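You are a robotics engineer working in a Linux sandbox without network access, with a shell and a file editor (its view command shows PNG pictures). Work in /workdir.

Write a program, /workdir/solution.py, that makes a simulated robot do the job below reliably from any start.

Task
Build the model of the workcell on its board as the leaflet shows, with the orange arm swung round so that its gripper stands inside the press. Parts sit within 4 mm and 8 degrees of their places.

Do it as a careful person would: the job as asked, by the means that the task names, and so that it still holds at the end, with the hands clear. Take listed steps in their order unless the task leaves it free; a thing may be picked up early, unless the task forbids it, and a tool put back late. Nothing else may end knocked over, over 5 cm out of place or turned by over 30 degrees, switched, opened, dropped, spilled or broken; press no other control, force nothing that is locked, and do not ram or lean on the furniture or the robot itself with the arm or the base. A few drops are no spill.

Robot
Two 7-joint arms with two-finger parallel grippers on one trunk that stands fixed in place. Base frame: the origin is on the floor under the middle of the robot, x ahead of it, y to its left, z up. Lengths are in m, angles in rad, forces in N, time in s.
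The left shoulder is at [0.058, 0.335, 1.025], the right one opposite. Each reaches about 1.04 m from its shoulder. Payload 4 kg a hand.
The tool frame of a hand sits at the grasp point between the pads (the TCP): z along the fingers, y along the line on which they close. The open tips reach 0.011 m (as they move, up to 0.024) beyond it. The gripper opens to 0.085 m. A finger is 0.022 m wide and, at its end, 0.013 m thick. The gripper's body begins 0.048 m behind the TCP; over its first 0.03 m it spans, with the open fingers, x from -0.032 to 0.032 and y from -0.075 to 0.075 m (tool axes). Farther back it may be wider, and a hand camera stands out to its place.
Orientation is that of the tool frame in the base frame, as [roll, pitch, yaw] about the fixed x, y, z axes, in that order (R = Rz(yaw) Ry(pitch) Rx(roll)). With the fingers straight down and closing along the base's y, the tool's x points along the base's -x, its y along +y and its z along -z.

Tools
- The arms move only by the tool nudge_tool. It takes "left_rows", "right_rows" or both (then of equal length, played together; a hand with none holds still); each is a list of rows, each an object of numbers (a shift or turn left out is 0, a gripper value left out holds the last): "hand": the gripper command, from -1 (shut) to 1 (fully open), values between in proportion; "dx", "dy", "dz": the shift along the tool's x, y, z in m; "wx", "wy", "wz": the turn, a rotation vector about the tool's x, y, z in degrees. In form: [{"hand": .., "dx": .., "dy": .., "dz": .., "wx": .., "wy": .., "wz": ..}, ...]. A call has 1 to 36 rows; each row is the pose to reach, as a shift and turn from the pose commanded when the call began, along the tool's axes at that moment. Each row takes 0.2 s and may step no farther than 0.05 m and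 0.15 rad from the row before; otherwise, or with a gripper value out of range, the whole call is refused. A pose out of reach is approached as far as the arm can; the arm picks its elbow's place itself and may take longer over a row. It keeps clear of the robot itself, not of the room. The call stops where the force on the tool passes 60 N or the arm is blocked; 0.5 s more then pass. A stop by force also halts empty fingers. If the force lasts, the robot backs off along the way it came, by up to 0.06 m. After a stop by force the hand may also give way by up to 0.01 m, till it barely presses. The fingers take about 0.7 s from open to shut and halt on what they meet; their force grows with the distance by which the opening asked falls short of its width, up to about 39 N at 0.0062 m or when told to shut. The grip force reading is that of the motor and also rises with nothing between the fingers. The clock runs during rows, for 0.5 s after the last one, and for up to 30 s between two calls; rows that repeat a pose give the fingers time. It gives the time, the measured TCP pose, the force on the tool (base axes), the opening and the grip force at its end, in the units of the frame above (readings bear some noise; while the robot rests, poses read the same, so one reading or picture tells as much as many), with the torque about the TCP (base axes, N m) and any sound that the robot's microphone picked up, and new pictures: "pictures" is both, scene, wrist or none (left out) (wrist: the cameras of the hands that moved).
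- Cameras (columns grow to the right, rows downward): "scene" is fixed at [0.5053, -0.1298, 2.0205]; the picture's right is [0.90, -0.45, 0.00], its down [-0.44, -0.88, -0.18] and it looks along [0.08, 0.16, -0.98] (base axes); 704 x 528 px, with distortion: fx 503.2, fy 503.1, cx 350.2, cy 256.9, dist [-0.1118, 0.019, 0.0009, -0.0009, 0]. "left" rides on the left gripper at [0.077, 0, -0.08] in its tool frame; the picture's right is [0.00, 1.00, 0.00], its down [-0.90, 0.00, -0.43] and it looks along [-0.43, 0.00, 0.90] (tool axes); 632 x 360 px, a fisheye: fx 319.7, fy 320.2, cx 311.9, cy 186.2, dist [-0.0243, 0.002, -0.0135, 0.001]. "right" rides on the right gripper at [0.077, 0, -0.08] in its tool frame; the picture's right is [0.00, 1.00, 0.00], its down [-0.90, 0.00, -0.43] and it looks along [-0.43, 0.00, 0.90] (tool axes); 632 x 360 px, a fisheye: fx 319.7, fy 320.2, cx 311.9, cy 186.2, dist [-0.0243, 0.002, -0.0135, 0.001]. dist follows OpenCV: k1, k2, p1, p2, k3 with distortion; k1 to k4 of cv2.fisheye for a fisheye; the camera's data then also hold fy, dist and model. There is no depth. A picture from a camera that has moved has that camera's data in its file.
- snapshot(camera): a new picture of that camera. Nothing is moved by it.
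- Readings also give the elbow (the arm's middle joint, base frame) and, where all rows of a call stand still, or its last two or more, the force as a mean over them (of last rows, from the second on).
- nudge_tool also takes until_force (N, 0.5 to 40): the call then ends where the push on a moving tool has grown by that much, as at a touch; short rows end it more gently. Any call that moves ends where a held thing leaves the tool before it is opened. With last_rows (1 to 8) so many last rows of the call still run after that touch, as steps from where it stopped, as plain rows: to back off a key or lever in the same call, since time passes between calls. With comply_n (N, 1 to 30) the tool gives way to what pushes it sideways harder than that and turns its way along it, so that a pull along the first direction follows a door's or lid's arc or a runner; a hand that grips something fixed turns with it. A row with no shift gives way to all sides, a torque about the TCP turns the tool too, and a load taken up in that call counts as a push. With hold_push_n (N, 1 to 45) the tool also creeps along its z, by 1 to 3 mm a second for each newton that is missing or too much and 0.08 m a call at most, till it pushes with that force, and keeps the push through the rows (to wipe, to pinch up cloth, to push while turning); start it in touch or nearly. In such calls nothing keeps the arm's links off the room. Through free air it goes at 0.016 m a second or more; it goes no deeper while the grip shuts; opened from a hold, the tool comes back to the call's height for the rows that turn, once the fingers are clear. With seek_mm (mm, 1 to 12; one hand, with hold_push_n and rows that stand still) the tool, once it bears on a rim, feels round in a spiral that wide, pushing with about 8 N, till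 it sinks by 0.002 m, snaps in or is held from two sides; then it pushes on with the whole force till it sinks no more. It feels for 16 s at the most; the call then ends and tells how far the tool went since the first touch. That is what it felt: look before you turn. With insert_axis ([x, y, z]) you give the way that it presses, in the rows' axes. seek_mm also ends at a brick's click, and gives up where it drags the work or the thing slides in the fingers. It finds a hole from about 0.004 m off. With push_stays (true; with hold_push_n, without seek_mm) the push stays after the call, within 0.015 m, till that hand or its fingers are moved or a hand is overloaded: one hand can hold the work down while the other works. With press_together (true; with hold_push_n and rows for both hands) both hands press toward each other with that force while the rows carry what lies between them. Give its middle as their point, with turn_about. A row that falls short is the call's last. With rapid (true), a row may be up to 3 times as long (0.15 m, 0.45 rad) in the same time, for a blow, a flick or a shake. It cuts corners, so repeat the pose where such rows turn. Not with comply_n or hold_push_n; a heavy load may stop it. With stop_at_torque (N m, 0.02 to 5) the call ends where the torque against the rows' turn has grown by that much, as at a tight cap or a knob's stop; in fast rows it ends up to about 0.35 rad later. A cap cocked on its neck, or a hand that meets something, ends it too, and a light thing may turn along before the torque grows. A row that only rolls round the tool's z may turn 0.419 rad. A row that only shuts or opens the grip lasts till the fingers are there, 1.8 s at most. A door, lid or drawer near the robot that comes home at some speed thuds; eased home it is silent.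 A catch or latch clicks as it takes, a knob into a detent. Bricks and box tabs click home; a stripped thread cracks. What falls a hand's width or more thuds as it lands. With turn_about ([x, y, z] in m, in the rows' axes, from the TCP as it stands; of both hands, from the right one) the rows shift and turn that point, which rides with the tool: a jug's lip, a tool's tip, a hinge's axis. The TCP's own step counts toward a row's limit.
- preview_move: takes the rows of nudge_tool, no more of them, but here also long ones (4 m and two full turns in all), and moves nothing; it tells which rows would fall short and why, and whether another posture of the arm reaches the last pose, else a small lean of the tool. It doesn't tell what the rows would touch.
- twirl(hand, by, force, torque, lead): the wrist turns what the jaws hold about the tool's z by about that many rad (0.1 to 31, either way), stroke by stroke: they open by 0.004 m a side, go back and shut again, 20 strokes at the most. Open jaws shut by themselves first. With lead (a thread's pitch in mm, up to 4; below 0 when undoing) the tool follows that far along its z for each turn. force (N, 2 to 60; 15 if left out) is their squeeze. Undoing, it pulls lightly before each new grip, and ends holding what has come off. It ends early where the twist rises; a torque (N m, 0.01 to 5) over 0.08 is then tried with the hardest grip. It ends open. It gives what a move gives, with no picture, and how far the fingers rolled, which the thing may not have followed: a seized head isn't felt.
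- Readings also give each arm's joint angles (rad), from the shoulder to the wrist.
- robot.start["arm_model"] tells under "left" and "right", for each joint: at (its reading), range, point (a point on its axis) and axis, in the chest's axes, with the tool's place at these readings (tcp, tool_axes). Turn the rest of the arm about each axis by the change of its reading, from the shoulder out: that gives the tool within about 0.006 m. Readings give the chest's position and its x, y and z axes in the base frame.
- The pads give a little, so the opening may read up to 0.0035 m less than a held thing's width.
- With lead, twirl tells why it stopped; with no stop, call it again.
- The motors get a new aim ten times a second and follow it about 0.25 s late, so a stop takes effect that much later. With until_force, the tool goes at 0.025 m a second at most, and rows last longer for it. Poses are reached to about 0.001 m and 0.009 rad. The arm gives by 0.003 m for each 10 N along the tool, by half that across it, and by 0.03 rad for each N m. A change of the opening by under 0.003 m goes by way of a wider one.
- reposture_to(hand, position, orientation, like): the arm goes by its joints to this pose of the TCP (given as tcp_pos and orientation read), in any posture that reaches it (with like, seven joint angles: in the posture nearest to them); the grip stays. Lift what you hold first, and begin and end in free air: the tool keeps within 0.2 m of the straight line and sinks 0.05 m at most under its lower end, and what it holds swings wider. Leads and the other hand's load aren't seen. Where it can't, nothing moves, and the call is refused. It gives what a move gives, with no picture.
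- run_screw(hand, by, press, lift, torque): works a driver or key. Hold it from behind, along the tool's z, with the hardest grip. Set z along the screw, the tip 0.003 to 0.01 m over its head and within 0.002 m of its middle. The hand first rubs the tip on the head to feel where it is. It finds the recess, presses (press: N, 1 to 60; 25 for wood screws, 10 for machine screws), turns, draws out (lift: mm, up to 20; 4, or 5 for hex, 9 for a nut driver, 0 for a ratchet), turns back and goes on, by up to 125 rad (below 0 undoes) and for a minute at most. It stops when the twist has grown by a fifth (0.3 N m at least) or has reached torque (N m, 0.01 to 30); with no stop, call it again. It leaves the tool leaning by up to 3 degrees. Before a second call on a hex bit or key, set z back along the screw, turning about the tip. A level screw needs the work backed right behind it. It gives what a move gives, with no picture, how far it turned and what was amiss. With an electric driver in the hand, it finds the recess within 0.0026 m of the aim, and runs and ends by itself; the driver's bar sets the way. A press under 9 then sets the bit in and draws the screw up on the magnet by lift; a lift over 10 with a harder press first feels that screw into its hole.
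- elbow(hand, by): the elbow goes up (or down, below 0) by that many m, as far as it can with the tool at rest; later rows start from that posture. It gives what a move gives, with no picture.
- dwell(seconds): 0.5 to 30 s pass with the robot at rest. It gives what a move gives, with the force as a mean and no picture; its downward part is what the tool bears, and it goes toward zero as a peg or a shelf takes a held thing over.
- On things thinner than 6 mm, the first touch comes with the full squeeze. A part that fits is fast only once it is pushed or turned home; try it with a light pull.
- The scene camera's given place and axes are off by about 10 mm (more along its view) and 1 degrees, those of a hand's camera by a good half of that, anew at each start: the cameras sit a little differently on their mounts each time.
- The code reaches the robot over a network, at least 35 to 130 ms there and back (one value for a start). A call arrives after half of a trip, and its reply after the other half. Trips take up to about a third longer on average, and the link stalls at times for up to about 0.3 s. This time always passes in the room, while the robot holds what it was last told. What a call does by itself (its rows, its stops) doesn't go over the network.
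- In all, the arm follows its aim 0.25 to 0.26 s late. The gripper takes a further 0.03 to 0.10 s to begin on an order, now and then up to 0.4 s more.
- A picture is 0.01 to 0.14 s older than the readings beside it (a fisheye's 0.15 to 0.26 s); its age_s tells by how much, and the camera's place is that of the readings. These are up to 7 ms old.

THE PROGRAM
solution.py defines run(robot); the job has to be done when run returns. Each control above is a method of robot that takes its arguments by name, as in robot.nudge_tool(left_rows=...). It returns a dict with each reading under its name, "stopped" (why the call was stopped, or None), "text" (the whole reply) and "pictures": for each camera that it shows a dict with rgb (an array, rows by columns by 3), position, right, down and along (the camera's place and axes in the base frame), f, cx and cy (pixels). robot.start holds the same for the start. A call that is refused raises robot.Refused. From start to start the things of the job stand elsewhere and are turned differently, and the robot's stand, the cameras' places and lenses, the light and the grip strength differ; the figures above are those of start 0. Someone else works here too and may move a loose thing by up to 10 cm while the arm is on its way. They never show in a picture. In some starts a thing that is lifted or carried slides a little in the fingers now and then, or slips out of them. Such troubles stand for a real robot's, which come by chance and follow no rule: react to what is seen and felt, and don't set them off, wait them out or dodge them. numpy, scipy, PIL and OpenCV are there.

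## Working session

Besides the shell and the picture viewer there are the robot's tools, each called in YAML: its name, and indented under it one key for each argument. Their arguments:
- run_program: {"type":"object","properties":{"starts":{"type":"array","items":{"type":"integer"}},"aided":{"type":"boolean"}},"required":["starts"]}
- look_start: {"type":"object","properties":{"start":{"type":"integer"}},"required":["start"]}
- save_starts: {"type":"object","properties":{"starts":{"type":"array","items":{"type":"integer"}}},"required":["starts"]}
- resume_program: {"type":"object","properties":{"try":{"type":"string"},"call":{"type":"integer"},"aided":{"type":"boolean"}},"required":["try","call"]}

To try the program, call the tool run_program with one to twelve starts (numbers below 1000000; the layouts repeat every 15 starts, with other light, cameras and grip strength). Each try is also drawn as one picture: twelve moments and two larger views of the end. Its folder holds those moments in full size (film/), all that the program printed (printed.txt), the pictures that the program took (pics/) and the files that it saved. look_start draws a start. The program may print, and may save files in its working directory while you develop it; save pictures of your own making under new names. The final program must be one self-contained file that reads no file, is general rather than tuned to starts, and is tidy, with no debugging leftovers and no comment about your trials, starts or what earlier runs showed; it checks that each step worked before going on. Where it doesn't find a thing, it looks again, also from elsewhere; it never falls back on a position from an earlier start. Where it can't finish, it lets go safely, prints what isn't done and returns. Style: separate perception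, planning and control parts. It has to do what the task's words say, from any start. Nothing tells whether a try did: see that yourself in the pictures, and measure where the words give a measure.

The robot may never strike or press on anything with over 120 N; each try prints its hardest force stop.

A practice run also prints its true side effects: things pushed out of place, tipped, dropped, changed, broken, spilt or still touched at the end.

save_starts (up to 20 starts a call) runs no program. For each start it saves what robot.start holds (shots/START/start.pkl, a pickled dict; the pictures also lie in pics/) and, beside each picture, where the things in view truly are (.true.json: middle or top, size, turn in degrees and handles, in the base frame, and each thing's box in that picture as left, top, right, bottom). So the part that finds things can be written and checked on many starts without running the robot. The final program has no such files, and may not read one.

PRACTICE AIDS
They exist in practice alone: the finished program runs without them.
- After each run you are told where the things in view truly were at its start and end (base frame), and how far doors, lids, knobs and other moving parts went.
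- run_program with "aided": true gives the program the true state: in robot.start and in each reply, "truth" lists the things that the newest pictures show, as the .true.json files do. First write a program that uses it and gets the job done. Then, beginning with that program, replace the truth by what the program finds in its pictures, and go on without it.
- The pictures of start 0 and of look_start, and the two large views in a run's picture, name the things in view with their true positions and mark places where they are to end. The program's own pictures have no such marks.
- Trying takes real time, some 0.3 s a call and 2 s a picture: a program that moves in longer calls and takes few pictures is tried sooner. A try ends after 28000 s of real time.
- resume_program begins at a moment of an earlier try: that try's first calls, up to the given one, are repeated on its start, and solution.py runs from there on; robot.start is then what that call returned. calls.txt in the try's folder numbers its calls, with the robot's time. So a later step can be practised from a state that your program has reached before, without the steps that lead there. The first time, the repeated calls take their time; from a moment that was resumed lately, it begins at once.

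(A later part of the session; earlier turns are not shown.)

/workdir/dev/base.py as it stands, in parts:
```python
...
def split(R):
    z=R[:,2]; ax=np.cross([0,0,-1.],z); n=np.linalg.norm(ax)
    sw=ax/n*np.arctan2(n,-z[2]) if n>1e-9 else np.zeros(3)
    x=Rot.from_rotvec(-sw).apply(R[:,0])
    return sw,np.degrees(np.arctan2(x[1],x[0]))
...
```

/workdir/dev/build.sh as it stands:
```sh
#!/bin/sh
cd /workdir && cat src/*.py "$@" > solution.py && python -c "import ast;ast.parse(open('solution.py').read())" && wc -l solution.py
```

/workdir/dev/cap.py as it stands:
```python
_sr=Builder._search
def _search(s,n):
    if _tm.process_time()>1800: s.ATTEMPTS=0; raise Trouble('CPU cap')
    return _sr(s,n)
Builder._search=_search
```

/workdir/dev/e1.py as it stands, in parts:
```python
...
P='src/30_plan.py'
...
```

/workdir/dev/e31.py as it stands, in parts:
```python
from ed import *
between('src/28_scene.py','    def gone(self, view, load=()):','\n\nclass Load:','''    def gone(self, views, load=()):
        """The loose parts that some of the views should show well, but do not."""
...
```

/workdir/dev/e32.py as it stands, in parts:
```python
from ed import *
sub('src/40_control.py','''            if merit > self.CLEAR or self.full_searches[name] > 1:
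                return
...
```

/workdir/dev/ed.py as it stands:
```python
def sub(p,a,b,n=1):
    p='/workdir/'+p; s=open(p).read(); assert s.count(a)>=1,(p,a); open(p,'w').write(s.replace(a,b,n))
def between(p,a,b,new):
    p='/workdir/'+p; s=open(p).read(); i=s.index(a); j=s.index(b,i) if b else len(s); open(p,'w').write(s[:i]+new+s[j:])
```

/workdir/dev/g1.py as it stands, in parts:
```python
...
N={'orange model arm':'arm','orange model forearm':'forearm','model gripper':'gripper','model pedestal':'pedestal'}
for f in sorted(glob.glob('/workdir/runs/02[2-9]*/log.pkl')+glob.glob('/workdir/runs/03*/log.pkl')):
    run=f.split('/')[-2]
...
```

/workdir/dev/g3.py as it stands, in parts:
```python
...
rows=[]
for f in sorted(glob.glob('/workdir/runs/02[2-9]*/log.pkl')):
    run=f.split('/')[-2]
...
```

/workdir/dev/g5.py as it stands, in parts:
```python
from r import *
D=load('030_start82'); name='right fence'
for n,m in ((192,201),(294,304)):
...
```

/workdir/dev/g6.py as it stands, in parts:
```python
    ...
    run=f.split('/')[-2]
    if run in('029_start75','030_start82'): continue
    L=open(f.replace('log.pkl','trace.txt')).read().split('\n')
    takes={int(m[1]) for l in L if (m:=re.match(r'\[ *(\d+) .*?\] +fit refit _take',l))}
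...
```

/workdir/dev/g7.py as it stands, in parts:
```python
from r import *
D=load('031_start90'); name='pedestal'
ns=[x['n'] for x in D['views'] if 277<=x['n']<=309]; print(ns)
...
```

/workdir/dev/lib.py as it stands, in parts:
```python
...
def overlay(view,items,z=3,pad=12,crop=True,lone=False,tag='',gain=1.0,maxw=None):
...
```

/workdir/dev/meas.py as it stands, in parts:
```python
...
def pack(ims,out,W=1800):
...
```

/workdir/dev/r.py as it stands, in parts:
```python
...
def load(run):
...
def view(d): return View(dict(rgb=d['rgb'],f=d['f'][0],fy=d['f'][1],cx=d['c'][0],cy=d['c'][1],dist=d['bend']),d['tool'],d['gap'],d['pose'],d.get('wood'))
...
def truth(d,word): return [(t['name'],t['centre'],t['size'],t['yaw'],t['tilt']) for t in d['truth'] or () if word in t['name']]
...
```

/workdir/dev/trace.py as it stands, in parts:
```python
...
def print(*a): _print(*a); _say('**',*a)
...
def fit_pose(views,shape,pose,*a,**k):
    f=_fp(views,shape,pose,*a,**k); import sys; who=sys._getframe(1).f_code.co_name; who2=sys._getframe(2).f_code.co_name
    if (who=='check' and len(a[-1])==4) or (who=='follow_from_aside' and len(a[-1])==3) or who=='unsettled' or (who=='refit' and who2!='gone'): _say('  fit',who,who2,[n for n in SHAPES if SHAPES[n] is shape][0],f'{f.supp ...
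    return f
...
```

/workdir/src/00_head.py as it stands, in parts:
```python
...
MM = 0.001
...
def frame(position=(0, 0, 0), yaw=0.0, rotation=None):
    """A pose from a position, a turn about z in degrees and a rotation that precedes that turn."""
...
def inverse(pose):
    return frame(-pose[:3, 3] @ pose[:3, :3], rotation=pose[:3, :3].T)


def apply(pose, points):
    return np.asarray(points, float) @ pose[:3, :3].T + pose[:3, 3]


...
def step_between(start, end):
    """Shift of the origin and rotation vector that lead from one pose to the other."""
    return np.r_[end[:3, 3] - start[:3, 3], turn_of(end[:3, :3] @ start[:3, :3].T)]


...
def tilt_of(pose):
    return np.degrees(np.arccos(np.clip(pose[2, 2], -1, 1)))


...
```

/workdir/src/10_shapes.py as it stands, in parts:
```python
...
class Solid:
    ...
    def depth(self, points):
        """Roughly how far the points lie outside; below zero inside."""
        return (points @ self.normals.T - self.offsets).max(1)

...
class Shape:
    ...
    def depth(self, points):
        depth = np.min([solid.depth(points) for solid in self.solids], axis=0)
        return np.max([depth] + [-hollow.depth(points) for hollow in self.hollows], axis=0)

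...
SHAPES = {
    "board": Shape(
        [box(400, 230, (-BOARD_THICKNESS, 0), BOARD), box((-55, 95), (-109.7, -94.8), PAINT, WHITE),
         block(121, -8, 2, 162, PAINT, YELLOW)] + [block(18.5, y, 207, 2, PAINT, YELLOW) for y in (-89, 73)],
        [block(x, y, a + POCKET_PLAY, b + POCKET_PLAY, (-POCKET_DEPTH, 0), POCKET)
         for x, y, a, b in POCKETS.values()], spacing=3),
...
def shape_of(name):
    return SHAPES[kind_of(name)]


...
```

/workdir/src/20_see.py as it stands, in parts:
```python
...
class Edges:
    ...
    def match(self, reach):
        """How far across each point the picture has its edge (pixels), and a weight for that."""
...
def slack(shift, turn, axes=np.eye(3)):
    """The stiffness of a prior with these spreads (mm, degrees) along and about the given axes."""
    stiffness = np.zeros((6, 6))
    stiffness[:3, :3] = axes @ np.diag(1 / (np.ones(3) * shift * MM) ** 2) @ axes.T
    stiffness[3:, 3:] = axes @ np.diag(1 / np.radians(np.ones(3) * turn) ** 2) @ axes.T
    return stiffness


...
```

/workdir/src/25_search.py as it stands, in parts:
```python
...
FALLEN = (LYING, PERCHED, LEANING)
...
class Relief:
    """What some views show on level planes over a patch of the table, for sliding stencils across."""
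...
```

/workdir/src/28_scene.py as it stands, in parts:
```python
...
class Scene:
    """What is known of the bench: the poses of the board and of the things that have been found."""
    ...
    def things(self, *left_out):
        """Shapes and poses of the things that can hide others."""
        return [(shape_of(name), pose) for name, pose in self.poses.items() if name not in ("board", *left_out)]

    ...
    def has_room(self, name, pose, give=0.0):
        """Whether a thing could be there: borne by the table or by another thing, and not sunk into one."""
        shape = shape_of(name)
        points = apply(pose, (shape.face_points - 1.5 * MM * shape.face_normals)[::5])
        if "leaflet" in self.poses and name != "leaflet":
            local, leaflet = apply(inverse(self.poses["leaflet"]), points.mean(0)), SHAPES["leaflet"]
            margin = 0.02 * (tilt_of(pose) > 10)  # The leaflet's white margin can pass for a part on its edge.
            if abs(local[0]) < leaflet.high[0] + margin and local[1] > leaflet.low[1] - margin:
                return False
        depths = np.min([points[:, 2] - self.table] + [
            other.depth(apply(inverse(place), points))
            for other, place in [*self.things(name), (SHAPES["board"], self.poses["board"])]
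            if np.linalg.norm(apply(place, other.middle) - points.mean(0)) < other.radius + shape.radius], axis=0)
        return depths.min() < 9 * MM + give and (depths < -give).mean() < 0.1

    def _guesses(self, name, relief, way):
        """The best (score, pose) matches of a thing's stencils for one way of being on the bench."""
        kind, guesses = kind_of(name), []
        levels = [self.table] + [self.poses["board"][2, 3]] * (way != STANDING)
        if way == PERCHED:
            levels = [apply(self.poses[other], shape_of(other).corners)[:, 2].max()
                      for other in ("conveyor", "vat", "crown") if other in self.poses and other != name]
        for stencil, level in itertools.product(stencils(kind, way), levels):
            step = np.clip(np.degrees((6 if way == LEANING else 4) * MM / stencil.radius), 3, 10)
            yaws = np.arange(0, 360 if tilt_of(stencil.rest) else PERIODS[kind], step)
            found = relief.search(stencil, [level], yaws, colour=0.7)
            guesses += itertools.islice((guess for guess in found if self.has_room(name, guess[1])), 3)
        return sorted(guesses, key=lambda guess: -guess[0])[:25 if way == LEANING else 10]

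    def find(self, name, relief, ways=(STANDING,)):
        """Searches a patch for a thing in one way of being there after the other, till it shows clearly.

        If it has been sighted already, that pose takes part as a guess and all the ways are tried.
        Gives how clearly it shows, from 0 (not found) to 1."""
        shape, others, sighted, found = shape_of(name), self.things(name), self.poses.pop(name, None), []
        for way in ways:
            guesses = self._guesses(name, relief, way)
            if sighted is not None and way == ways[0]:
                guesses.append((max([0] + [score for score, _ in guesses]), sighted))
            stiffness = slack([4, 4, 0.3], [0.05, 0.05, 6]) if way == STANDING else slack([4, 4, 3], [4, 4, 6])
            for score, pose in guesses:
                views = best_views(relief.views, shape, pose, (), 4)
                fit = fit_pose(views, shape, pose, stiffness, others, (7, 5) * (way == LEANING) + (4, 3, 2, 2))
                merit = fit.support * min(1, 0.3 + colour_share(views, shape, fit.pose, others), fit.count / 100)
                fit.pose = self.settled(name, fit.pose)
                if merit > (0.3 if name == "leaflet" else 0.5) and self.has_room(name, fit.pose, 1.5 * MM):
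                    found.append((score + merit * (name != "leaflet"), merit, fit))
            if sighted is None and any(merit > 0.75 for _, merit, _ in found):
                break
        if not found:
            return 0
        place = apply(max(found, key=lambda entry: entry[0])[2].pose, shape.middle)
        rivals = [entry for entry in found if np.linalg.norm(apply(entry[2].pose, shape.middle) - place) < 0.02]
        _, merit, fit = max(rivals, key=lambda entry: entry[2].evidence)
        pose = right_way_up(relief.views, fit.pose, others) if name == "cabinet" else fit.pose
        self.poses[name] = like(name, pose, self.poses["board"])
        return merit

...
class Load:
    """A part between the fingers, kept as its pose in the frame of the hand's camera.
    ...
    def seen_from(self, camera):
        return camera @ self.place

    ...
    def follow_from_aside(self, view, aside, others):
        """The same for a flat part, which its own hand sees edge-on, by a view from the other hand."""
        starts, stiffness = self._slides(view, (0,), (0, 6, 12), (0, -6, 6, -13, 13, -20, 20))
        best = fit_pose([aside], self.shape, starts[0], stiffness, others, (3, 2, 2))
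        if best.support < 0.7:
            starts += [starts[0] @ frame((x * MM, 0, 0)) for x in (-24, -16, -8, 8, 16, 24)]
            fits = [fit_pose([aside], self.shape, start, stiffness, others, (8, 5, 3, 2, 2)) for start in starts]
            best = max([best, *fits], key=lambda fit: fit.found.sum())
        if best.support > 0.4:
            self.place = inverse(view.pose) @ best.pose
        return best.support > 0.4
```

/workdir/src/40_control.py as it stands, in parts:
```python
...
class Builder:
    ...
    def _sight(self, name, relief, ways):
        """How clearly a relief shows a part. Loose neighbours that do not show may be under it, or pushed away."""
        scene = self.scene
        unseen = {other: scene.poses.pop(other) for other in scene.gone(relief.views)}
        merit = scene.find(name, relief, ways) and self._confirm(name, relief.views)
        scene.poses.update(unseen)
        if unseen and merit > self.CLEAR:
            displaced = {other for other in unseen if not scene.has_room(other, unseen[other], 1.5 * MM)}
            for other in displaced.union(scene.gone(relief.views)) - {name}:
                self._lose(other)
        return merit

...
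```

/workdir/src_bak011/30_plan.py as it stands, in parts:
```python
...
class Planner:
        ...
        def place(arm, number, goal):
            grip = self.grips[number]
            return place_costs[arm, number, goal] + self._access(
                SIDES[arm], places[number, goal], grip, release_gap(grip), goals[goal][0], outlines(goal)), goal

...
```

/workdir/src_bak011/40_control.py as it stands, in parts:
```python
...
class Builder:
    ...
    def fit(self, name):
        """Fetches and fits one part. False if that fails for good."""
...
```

View /workdir/v/a.png

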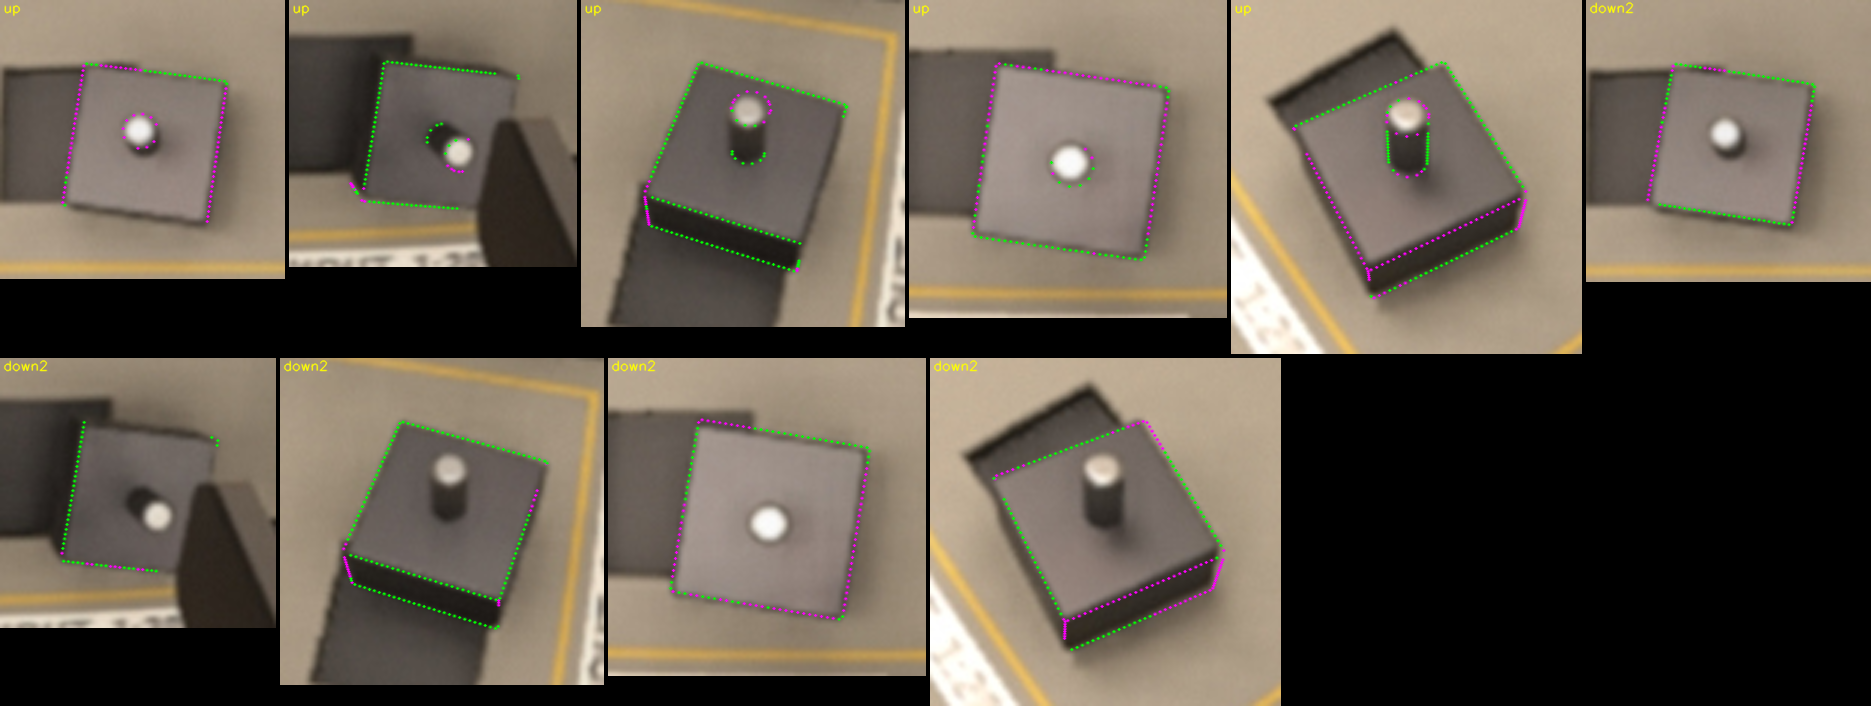

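```bash
cd /workdir && sed -n 1,281p src/10_shapes.py
```

```text
# ======================================================================================
# Shapes
# ======================================================================================

NOTHING, BOARD, POCKET, BLACK, SLATE, GREY, STEEL, WHITE, CREAM, ORANGE, BLUE, YELLOW, BARS, HOSE, PRINT = range(15)

# The ranges of log brightness, log red to green and log blue to green, each beside that of the bench's wood.
COLOURS = {
    BOARD: ((-0.2, 0.3), (-0.19, -0.11), (0.15, 0.27)), POCKET: ((-1.2, -0.3), (-0.21, -0.08), (0.15, 0.35)),
    BLACK: ((-2.0, -0.7), (-0.2, -0.02), (0.08, 0.35)), SLATE: ((-1.5, -0.2), (-0.2, -0.04), (0.12, 0.35)),
    GREY: ((-0.7, 0.4), (-0.2, -0.07), (0.14, 0.32)), STEEL: ((-0.6, 0.6), (-0.22, -0.06), (0.13, 0.33)),
    WHITE: ((0.2, 0.7), (-0.2, -0.1), (0.2, 0.32)), CREAM: ((-0.5, 0.5), (-0.15, -0.06), (-0.03, 0.13)),
    ORANGE: ((-1.3, 0.1), (0.22, 0.9), (-0.8, 0.0)), BLUE: ((-1.0, 0.1), (-0.7, -0.3), (0.55, 1.0)),
    YELLOW: ((-0.7, 0.4), (-0.08, 0.14), (-1.5, -0.35)), BARS: ((-1.8, -0.4), (-0.18, 0.06), (-0.1, 0.3)),
    HOSE: ((-2.0, -0.3), (-0.2, -0.05), (0.12, 0.35)), PRINT: ((-0.6, 0.7), (-0.2, -0.08), (0.14, 0.3))}

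# Where two materials meet: 1 if the second is sure to be the brighter in blue, -1 if the first is.
RISES = np.zeros((PRINT + 1, PRINT + 1))
RISES[[YELLOW, POCKET, BOARD, HOSE], [BOARD, BOARD, WHITE, STEEL]] = 1
RISES -= RISES.T


class Solid:
    """A convex body of one material, given by its corners in mm."""

    def __init__(self, corners, material, smooth=False, crisp=True):
        self.corners = np.asarray(corners, float) * MM
        self.material, self.smooth, self.crisp = material, smooth, crisp
        hull = ConvexHull(self.corners)
        planes, face = np.unique(hull.equations.round(6) + 0.0, axis=0, return_inverse=True)
        self.normals, self.offsets = planes[:, :3], -planes[:, 3]
        self.triangles = self.corners[hull.simplices]
        self.triangle_normals = hull.equations[:, :3]
        face = face.ravel()
        self.edges = [self.corners[np.delete(hull.simplices[i], k)]
                      for i, others in enumerate(hull.neighbors) for k, j in enumerate(others)
                      if i < j and self.normals[face[i]] @ self.normals[face[j]] < 0.9999]

    def depth(self, points):
        """Roughly how far the points lie outside; below zero inside."""
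        return (points @ self.normals.T - self.offsets).max(1)

    def crossing(self, origin, rays):
        """Where the rays go in and out, and by which faces."""
        along = rays @ self.normals.T
        reach = (self.offsets - self.normals @ origin) / np.where(np.abs(along) < 1e-12, 1e-12, along)
        enter, leave = np.where(along <= -1e-12, reach, -np.inf), np.where(along > -1e-12, reach, np.inf)
        first, last, rows = enter.argmax(1), leave.argmin(1), np.arange(len(rays))
        return enter[rows, first], leave[rows, last], first, last


def box(xs, ys, zs, material, **how):
    """A box; a single number stands for a span that is centred on zero."""
    spans = [(-span / 2, span / 2) if np.isscalar(span) else span for span in (xs, ys, zs)]
    return Solid(list(itertools.product(*spans)), material, **how)


def block(x, y, size_x, size_y, zs, material, **how):
    return box((x - size_x / 2, x + size_x / 2), (y - size_y / 2, y + size_y / 2), zs, material, **how)


def disc(a, b, radius):
    count = 24 if radius > 6 else 12
    angles = (np.arange(count) + 0.5) * 2 * np.pi / count
    radius = radius * 2 / (1 + np.cos(np.pi / count))
    return np.c_[a + radius * np.cos(angles), b + radius * np.sin(angles)]


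def post(x, y, radius, zs, material, **how):
    return Solid([(a, b, z) for a, b in disc(x, y, radius) for z in zs], material, smooth=True, **how)


def slab(profile, width, material, **how):
    """An outline in the x-z plane, drawn out along y."""
    return Solid([(x, y, z) for x, z in profile for y in (-width / 2, width / 2)], material, **how)


def strip(start, end, width, zs, material):
    """A level bar between two points whose ends are cut along y."""
    return Solid([(x, y + side, z) for x, y in (start, end) for side in (-width / 2, width / 2) for z in zs], material)


def both(*values):
    """The values with every choice of signs."""
    return list(itertools.product(*[(-value, value) for value in values]))


class Shape:
    """A union of solids, less some hollows."""

    def __init__(self, solids, hollows=(), spacing=1.5):
        self.solids, self.hollows = solids, hollows
        self.corners = np.vstack([solid.corners for solid in solids])
        self.low, self.high = self.corners.min(0), self.corners.max(0)
        self.middle = (self.low + self.high) / 2
        self.radius = np.linalg.norm(self.corners - self.middle, axis=1).max()
        if spacing:
            self._sample_edges(spacing * MM)
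            self._sample_faces(max(3 * MM, 1.5 * spacing * MM))
            self.points = np.vstack([self.face_points, self.edge_points])

    def depth(self, points):
        depth = np.min([solid.depth(points) for solid in self.solids], axis=0)
        return np.max([depth] + [-hollow.depth(points) for hollow in self.hollows], axis=0)

    def _sample_edges(self, spacing):
        points, tangents = [], []
        for solid in [*self.solids, *self.hollows]:
            for start, end in solid.edges if solid.crisp else ():
                count = max(1, int(np.linalg.norm(end - start) / spacing))
                points.append(start + (end - start) * ((np.arange(count) + 0.5) / count)[:, None])
                tangents.append(np.tile(unit(end - start), (count, 1)))
        points, tangents = np.vstack(points), np.vstack(tangents)
        keep = np.abs(self.depth(points)) < 0.1 * MM
        keep &= np.min([solid.depth(points) for solid in self.solids], axis=0) > -0.1 * MM
        self.edge_points, self.edge_tangents = points[keep], tangents[keep]

    def _sample_faces(self, spacing):
        random = np.random.default_rng(0)
        found = []
        for solid, sign in [(solid, 1) for solid in self.solids] + [(hollow, -1) for hollow in self.hollows]:
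            sides = solid.triangles[:, 1:] - solid.triangles[:, :1]
            areas = np.linalg.norm(np.cross(sides[:, 0], sides[:, 1]), axis=1) / 2
            which = random.choice(len(areas), int(4 * areas.sum() / spacing ** 2) + 4, p=areas / areas.sum())
            points = np.einsum("ij,ijk->ik", random.dirichlet(np.ones(3), len(which)), solid.triangles[which])
            found.append(np.c_[points, sign * solid.triangle_normals[which], np.full(len(which), solid.material)])
        found = np.vstack(found)
        outside = self.depth(found[:, :3] + found[:, 3:6] * 0.2 * MM) > 0
        found = found[outside & (self.depth(found[:, :3] - found[:, 3:6] * 0.2 * MM) < 0)]
        found = found[np.unique(np.floor(found[:, :3] / spacing + 0.37), axis=0, return_index=True)[1]]
        self.face_points, self.face_normals, self.face_materials = found[:, :3], found[:, 3:6], found[:, 6].astype(int)

    def laid(self, down):
        """The pose with a given direction down, the lowest corner on the level z = 0 and the centre over the origin."""
        rotation = Rotation.align_vectors([-UP], [down])[0].as_matrix()
        return frame(np.r_[-rotation[:2] @ self.face_points.mean(0), (self.corners @ down).max()], rotation=rotation)

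    def rests(self):
        """The poses in which the shape can lie on a level surface at the origin, upright first."""
        rests = [np.eye(4)]
        for down in np.unique(ConvexHull(self.corners).equations.round(5), axis=0)[:, :3]:
            pose = self.laid(down)
            corners = apply(pose, self.corners)
            foot = ConvexHull(corners[corners[:, 2] < 0.3 * MM, :2])
            steady = -foot.equations[:, 2].max() > 0.2 * apply(pose, self.face_points.mean(0))[2]
            if steady and all(rest[2, :3] @ down > -0.98 for rest in rests):
                rests.append(pose)
        return rests

    def cast(self, pose, origin, rays):
        """For unit rays from one origin: distance, normal, material and smoothness of the first hit."""
        origin, rays = apply(inverse(pose), origin), rays @ pose[:3, :3]
        distance, normal = np.full(len(rays), np.inf), np.zeros((len(rays), 3))
        material, smooth = np.zeros(len(rays), int), np.zeros(len(rays), bool)
        offset = self.middle - origin
        near = np.flatnonzero(offset @ offset - (rays @ offset) ** 2 < self.radius ** 2)
        hollows = [hollow.crossing(origin, rays[near]) for hollow in self.hollows]
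        for solid in self.solids if len(near) else ():
            enter, leave, face, _ = solid.crossing(origin, rays[near])
            facing, stuff = solid.normals[face], np.full(len(near), solid.material)
            for hollow, (start, end, _, wall) in zip(self.hollows, hollows):
                through = (start <= enter + 1e-6) & (enter < end)
                enter = np.where(through, end, enter)
                facing[through], stuff[through] = -hollow.normals[wall[through]], hollow.material
            hit = (enter > 0) & (enter < leave - 1e-6) & (enter < distance[near])
            rows = near[hit]
            distance[rows], normal[rows] = enter[hit], facing[hit]
            material[rows], smooth[rows] = stuff[hit], solid.smooth
        return distance, normal @ pose[:3, :3].T, material, smooth


# The board's frame lies in its top face. Each part's frame lies in its underside, on the axis
# of the foot or socket by which it is fitted, and is parallel to the board's in the finished model.
BOARD_THICKNESS, POCKET_DEPTH, POCKET_PLAY, PAINT = 14, 8, 1.7, (-0.5, 0.02)
POCKETS = {"conveyor": (158, 0, 42, 180), "vat": (-128, 62, 50, 60), "press": (-128, -45, 54, 76),
           "left fence": (-35, 95, 90, 14), "right fence": (70, 95, 90, 14), "pedestal": (35, -45, 44, 44)}

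SHAPES = {
    "board": Shape(
        [box(400, 230, (-BOARD_THICKNESS, 0), BOARD), box((-55, 95), (-109.7, -94.8), PAINT, WHITE),
         block(121, -8, 2, 162, PAINT, YELLOW)] + [block(18.5, y, 207, 2, PAINT, YELLOW) for y in (-89, 73)],
        [block(x, y, a + POCKET_PLAY, b + POCKET_PLAY, (-POCKET_DEPTH, 0), POCKET)
         for x, y, a, b in POCKETS.values()], spacing=3),
    "conveyor": Shape(
        [box(42, 180, (0, 3), BLACK), box(41.6, 180, (41, 49), STEEL), box(37.4, 181, (46, 49.6), BLUE)]
        + [block(x, y, 5.8, 6, (3, 41), STEEL) for x in (-17.9, 17.9) for y in (-79, 0, 79)]
        + [block(x, y, 13, 14, (49.6, 53.3), WHITE) for x, y in both(9, 38.4) + both(9, 58.4)], spacing=2),
    "vat": Shape([slab([(x, z) for x in (-24.9, 24.9) for z in (0, 88)] + [(-10, 98), (10, 98)], 59.6, GREY)],
                 spacing=2),
    "press": Shape(
        [box(53.8, 75.9, (0, 22.5), BLACK), box(49.6, 71.7, (22.5, 55), CREAM), box(43.2, 47, (55, 70.5), STEEL)]
        + [post(x, y, 4, (55, 112), STEEL) for x, y in both(20, 31)]
        + [post(x, y, 2.5, (112, 121), STEEL) for x, y in both(20, 31)], spacing=2),
    "fence": Shape(
        [box(89.6, 14, (0, 16), BLACK), box(80, 4, (94.5, 98), BLACK), box(80, 4, (56, 60.5), BLACK),
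         box(80, 4, (16, 28.5), BLACK), box(80, 1.5, (28.5, 94.5), BARS, crisp=False)]
        + [block(x, 0, 5, 5, (16, 99.6), YELLOW) for x in (-42.5, 42.5)]),
    "pedestal": Shape([box(43.8, 43.8, (0, 21), SLATE), post(0, 0, 4.9, (21, 42.5), STEEL)]),
    "arm": Shape(
        [post(0, 0, 18.9, (0, 21.8), ORANGE), slab(disc(3.2, 31.5, 9.7), 25.8, ORANGE, smooth=True),
         slab(disc(3.2, 31.5, 5.6), 29.2, SLATE, smooth=True),
         slab([(-8, 21.8), (12.3, 21.8), (12.3, 33.9), (-6.4, 57.6), (-23.5, 57.6), (-23.5, 52)], 17.5, ORANGE),
         block(-15, 0, 7.3, 7.3, (57.6, 74.7), STEEL)], spacing=1.2),
    "forearm": Shape(
        [box(21.4, 19.3, (0, 16.5), ORANGE), box((10.7, 23.5), 13.1, (1.6, 14.4), SLATE),
         slab([(-10.7, 0), (-10.7, 14.8), (-68, 12.2), (-68, 0)], 14.3, ORANGE),
         slab(disc(-72.5, 8, 7.5), 17.6, ORANGE, smooth=True), box((-102, -72.5), 13.4, (0, 4.2), ORANGE),
         block(-93, 0, 7.1, 7.1, (4.2, 16.8), STEEL)],
        [box(8.8, 8.8, (0, 16.5), ORANGE)], spacing=1.2),
    "gripper": Shape(
        [box(17.5, 17.5, (0, 12.5), STEEL), box((-33, -8.75), 11.5, (0, 8.4), STEEL),
         box((-77, -33), 35.3, (0, 9), STEEL)]
        + [post(x, y, 2.9, (9, 9.4), BLUE) for x, side in ((-68.7, 6), (-45.5, 13)) for y in (-side, side)]
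        + [strip((-36, 5.1 * side), (x, y * side), 1.9, (9, 10.6), HOSE)
           for x, y in ((-66, 6), (-14, 2.2)) for side in (-1, 1)],
        [box(9.8, 9.8, (0, 12.5), STEEL)], spacing=1.2),
    "crown": Shape([box(53.8, 79.9, (0, 19.6), CREAM)], [box(25.6, 53.4, (12.6, 19.6), CREAM)]),
    "cabinet": Shape([box(23.6, 51.5, (0, 39.5), GREY)]),
    "leaflet": Shape([Solid([(x, y + back, z) for x in (-210, 210) for y, z in ((-96, 0), (57, 265))
                             for back in (0, 4)], PRINT)], spacing=4),
}


@dataclass
class Joint:
    """How a part is fitted: on which other part, where (mm), and how deep it goes in or on (mm)."""
    base: str
    place: tuple
    depth: float


# The parts in the order of the leaflet's steps.
JOINTS = {
    **{name: Joint("board", (*POCKETS[name][:2], -POCKET_DEPTH), POCKET_DEPTH)
       for name in ("conveyor", "press", "vat", "right fence", "left fence", "pedestal")},
    "arm": Joint("pedestal", (0, 0, 21), 21.5),
    "forearm": Joint("arm", (-15, 0, 57.6), 17.1),
    "gripper": Joint("forearm", (-93, 0, 4.2), 12.6),
    "crown": Joint("press", (0, 0, 112), 9),
    "cabinet": Joint("crown", (0, 0, 12.6), 7)}

# The parts of the orange arm, and how each comes to hang in the play of its socket.
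SAGS = {name: frame(np.array(shift) * MM, rotation=spin([0, -np.radians(droop), 0]))
        for name, shift, droop in (("arm", (0, 0, 0), 0), ("forearm", (-1.3, 0, 1.2), 3), ("gripper", (0, 0, -0.8), 2))}

# The turn about z, in degrees, after which a kind of thing is the same again.
PERIODS = {"conveyor": 180, "vat": 180, "press": 180, "fence": 180, "pedestal": 90, "arm": 360, "forearm": 360,
           "gripper": 360, "crown": 180, "cabinet": 180, "leaflet": 360}


def kind_of(name):
    return name.split()[-1]


def shape_of(name):
    return SHAPES[kind_of(name)]


def fingertip(gap):
    """How far the fingertips reach beyond the TCP at an opening."""
    return 0.011 + 0.0545 * (np.sqrt(1 - ((gap / 2 - 0.0044) / 0.0572) ** 2) - 0.746)


def hand_boxes(gap):
    """The hand in its tool frame as rows of lowest and highest corners; fingers first."""
    half, tip = gap / 2 / MM, fingertip(gap) / MM
    paired = [(-11.5, half, tip - 40, 11.5, half + 13.5, tip),
              (-16, half + 1, tip - 60, 16, half + 35, tip - 38),
              (-20, max(half - 4, 0), -70, 20, half + 22, tip - 52),
              (-9, 60, -92, 9, 78, -33)]
    single = [(-32, -38, -100, 32, 38, -48), (-20, -75, -95, 20, 75, -70), (-42, -42, -350, 42, 42, -95),
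              (35, -22, -122, 100, 22, -80), (35, -48, -172, 92, 48, -138), (-60, -22, -124, -30, 22, -80)]
    rows = [row for x0, y0, z0, x1, y1, z1 in paired
            for row in ((x0, y0, z0, x1, y1, z1), (x0, -y1, z0, x1, -y0, z1))]
    return np.array(rows + single).reshape(-1, 2, 3) * MM


@functools.cache
def hand_shape(gap):
    return Shape([box(*corners.T / MM, BLACK) for corners in hand_boxes(gap)], spacing=0)
```

```bash
cd /workdir/dev && cat > g8.py <<'EOF'
from r import *
D=load('031_start89'); ns=[x['n'] for x in D['views'] if 128<=x['n']<=148]; print([(n,D['by'][n]['side']) for n in ns])
ims=[]
for a,b in ((135,137),(140,142),(145,147)):
    da,db=D['by'][a],D['by'][b]; va,vb=view(da),view(db); P=va.pose@da['load'][1]; sh=SHAPES['fence']
    s=Scene(da['poses']['board']); s.poses=dict(da['poses']); print(truth(db,'fence'))
    axes=va.tool[:3,:3]; st=slack([3,.3,3],[.3,3,.3],axes); best=None
    for z in (0,8,16,24,32):
        f=fit_pose([vb],sh,P@frame((0,0,-z*MM)),st,s.things(),(8,5,3,2,2)); print(a,z,f'{f.support:.2f}',f.count,f.found.sum(),step_between(P,f.pose)*[1e3,1e3,1e3,57,57,57])
        if best is None or f.found.sum()>best.found.sum(): best=f
    ims+=[overlay(vb,[(sh,P)],z=2.5,lone=True,tag=f'{b} believed',pad=40),overlay(vb,[(sh,best.pose)],z=2.5,lone=True,tag=f'{b} best',pad=40)]
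pack(ims)
EOF
python g8.py
```

```text
[(129, 'right'), (135, 'right'), (137, 'left'), (140, 'right'), (142, 'left'), (145, 'right'), (147, 'left')]
[('model fence', [0.901, 0.372, 0.79], [0.09, 0.014, 0.1], -124.0, 0), ('model fence', [0.757, 0.041, 0.804], [0.09, 0.014, 0.1], -90.0, 0)]
135 0 0.55 564 308 [-0.05 -0.53  6.11  0.26  0.21 -0.05]
135 8 0.56 573 322 [ -0.02  -0.61 -11.78   0.02  -0.07   0.03]
135 16 0.80 581 467 [  0.15  -0.71 -18.22  -0.06  -0.23   0.04]
135 24 0.81 584 472 [  0.21  -0.73 -18.37  -0.05  -0.21   0.01]
135 32 0.55 584 320 [  0.08  -0.6  -33.39   0.03  -0.08   0.03]
[('model fence', [0.901, 0.372, 0.79], [0.09, 0.014, 0.1], -124.0, 0), ('model fence', [0.78, 0.04, 0.803], [0.09, 0.014, 0.1], -90.0, 8)]
140 0 0.52 623 325 [ 0.04 -2.21 -0.83 -1.87 -0.14 -0.06]
140 8 0.54 624 335 [ 0.13 -2.15 -5.87 -1.77 -0.02 -0.01]
140 16 0.61 623 378 [  0.22  -2.28 -14.91  -1.81   0.08   0.  ]
140 24 0.52 563 292 [  0.6    0.13 -23.4   -0.48  -0.65   0.27]
140 32 0.43 562 244 [  0.51  -2.01 -30.57   0.1   -0.14   0.21]
[('model fence', [0.901, 0.372, 0.79], [0.09, 0.014, 0.1], -124.0, 0), ('model fence', [0.776, 0.04, 0.804], [0.09, 0.014, 0.1], -89.0, 2)]
145 0 0.49 623 307 [-0.06 -1.21 -3.03 -0.74 -0.27 -0.01]
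145 8 0.59 623 367 [-0.2  -1.13 -4.81 -0.59  0.13 -0.2 ]
145 16 0.73 622 452 [ -0.41  -1.21 -11.96  -0.62   0.23  -0.07]
145 24 0.37 561 207 [ -0.06  -0.45 -19.49   1.66   0.13   0.12]
145 32 0.45 622 279 [ -0.23  -1.35 -29.51  -0.68  -0.2   -0.04]
```

```bash
cd /workdir/dev && cat > e33.py <<'EOF'
from ed import *
sub('src/28_scene.py','''            starts += [starts[0] @ frame((x * MM, 0, 0)) for x in (-24, -16, -8, 8, 16, 24)]
''','''            starts += [starts[0] @ frame((x * MM, 0, -z * MM)) for x in range(-24, 25, 8) for z in (0, 10, 20)]
''')
between('src/28_scene.py','        depths = np.min([points[:, 2] - self.table] + [','    def _guesses(','''        ground = np.minimum(points[:, 2] - self.table, SHAPES["board"].depth(apply(inverse(self.poses["board"]), points)))
        depths = np.min([ground] + [
            other.depth(apply(inverse(place), points)) for other, place in self.things(name)
            if np.linalg.norm(apply(place, other.middle) - points.mean(0)) < other.radius + shape.radius], axis=0)
        return depths.min() < 9 * MM + give and (depths < -give).mean() < 0.1 and (not give or ground.min() > -4 * MM)

''')
EOF
python e33.py && sed -n 86,104p ../src/28_scene.py
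```

```text
        return pose

    def has_room(self, name, pose, give=0.0):
        """Whether a thing could be there: borne by the table or by another thing, and not sunk into one."""
        shape = shape_of(name)
        points = apply(pose, (shape.face_points - 1.5 * MM * shape.face_normals)[::5])
        if "leaflet" in self.poses and name != "leaflet":
            local, leaflet = apply(inverse(self.poses["leaflet"]), points.mean(0)), SHAPES["leaflet"]
            margin = 0.02 * (tilt_of(pose) > 10)  # The leaflet's white margin can pass for a part on its edge.
            if abs(local[0]) < leaflet.high[0] + margin and local[1] > leaflet.low[1] - margin:
                return False
        ground = np.minimum(points[:, 2] - self.table, SHAPES["board"].depth(apply(inverse(self.poses["board"]), points)))
        depths = np.min([ground] + [
            other.depth(apply(inverse(place), points)) for other, place in self.things(name)
            if np.linalg.norm(apply(place, other.middle) - points.mean(0)) < other.radius + shape.radius], axis=0)
        return depths.min() < 9 * MM + give and (depths < -give).mean() < 0.1 and (not give or ground.min() > -4 * MM)

    def _guesses(self, name, relief, way):
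        """The best (score, pose) matches of a thing's stencils for one way of being on the bench."""
```

```bash
cd /workdir/dev && cat > e34.py <<'EOF'
from ed import *
between('src/28_scene.py','    def has_room(','    def _guesses(','''    def has_room(self, name, pose, guessed=False):
        """Whether a thing could be there: borne by the table or by another thing, and not sunk into one.

        A guessed pose is coarse, so one end of the thing may still stick in the table or the board."""
        shape, give = shape_of(name), 0 if guessed else 1.5 * MM
        points = apply(pose, (shape.face_points - 1.5 * MM * shape.face_normals)[::5])
        if "leaflet" in self.poses and name != "leaflet":
            local, leaflet = apply(inverse(self.poses["leaflet"]), points.mean(0)), SHAPES["leaflet"]
            margin = 0.02 * (tilt_of(pose) > 10)  # The leaflet's white margin can pass for a part on its edge.
            if abs(local[0]) < leaflet.high[0] + margin and local[1] > leaflet.low[1] - margin:
                return False
        ground = [points[:, 2] - self.table, SHAPES["board"].depth(apply(inverse(self.poses["board"]), points))]
        if np.min(ground) < -4 * MM and not guessed:
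            return False
        depths = np.min(ground + [
            other.depth(apply(inverse(place), points)) for other, place in self.things(name)
            if np.linalg.norm(apply(place, other.middle) - points.mean(0)) < other.radius + shape.radius], axis=0)
        return depths.min() < 9 * MM + give and (depths < -give).mean() < 0.1

''')
sub('src/28_scene.py','if self.has_room(name, guess[1])), 3)','if self.has_room(name, guess[1], True)), 3)')
sub('src/28_scene.py','self.has_room(name, fit.pose, 1.5 * MM)','self.has_room(name, fit.pose)')
sub('src/40_control.py','scene.has_room(other, unseen[other], 1.5 * MM)','scene.has_room(other, unseen[other])')
EOF
python e34.py && cat > g9.py <<'EOF'
from r import *
import glob,re
G=[]
for f in sorted(glob.glob('/workdir/runs/02[2-9]*/log.pkl')+glob.glob('/workdir/runs/03*/log.pkl')):
    run=f.split('/')[-2]
    if run in('029_start75','030_start82'): continue
    L=open(f.replace('log.pkl','trace.txt')).read().split('\n')
    finds=[(int(m[1]),m[2],m[3]) for l in L if (m:=re.match(r'\[ *(\d+) .*?\] find (.*?) True [3-7] .*(ERR.*)',l)) and int(m[1])>45]
    if not finds: continue
    V=pickle.load(open(f,'rb'))['views']
    for n,name,err in finds:
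        d=next((x for x in V if x['n']>n),None)
        if not d or name not in d['poses']: continue
        s=Scene(d['poses']['board']); s.poses=dict(d['poses']); sh=shape_of(name)
        pts=apply(s.poses[name],(sh.face_points-1.5*MM*sh.face_normals)[::5])
        g=np.min([pts[:,2]-s.table,SHAPES['board'].depth(apply(inverse(s.poses['board']),pts))])*1e3; G.append(g)
        if g<-1.5: print(run,n,name,'%.1f'%g,err,flush=True)
print(len(G),np.percentile(G,[0,5,50]))
EOF
python g9.py; cat > g10.py <<'EOF'
from r import *
D=load('031_start90'); name='pedestal'
d=D['by'][309]; s=Scene(d['poses']['board']); s.poses=dict(d['poses']); place=apply(s.poses[name],SHAPES[name].middle)
vs=[view(D['by'][n]) for n in (302,306,309,296,299)]
print(s.find(name,Relief(vs,place[:2]-.025,place[:2]+.025,0.12),FALLEN),s.poses[name][:3,3]*1e3,tilt_of(s.poses[name]))
D=load('031_start89'); da,db=D['by'][135],D['by'][137]; va,vb=view(da),view(db); s=Scene(da['poses']['board']); s.poses=dict(da['poses'])
L=Load.__new__(Load); L.shape=SHAPES['fence']; L.place=da['load'][1]; P=L.seen_from(va.pose); t=time.time(); print(L.follow_from_aside(va,vb,s.things()),step_between(P,L.seen_from(va.pose))*1e3,time.time()-t)
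EOF
python g10.py; awk 'length>120' ../src/*.py
```

```text
031_start90 309 pedestal -5.2 ERR [  0.14   0.16 -20.04] tilt 175.6/0
56 [-5.21 -0.1   0.16]
0.7183600713012478 [632.48  48.55 753.56] 0.0
True [  0.18  -0.72 -18.3   -1.07  -3.85   0.42] 10.269295692443848
```

```bash
cd /workdir && dev/build.sh dev/trace.py dev/cap.py
```

```text
2349 solution.py
```

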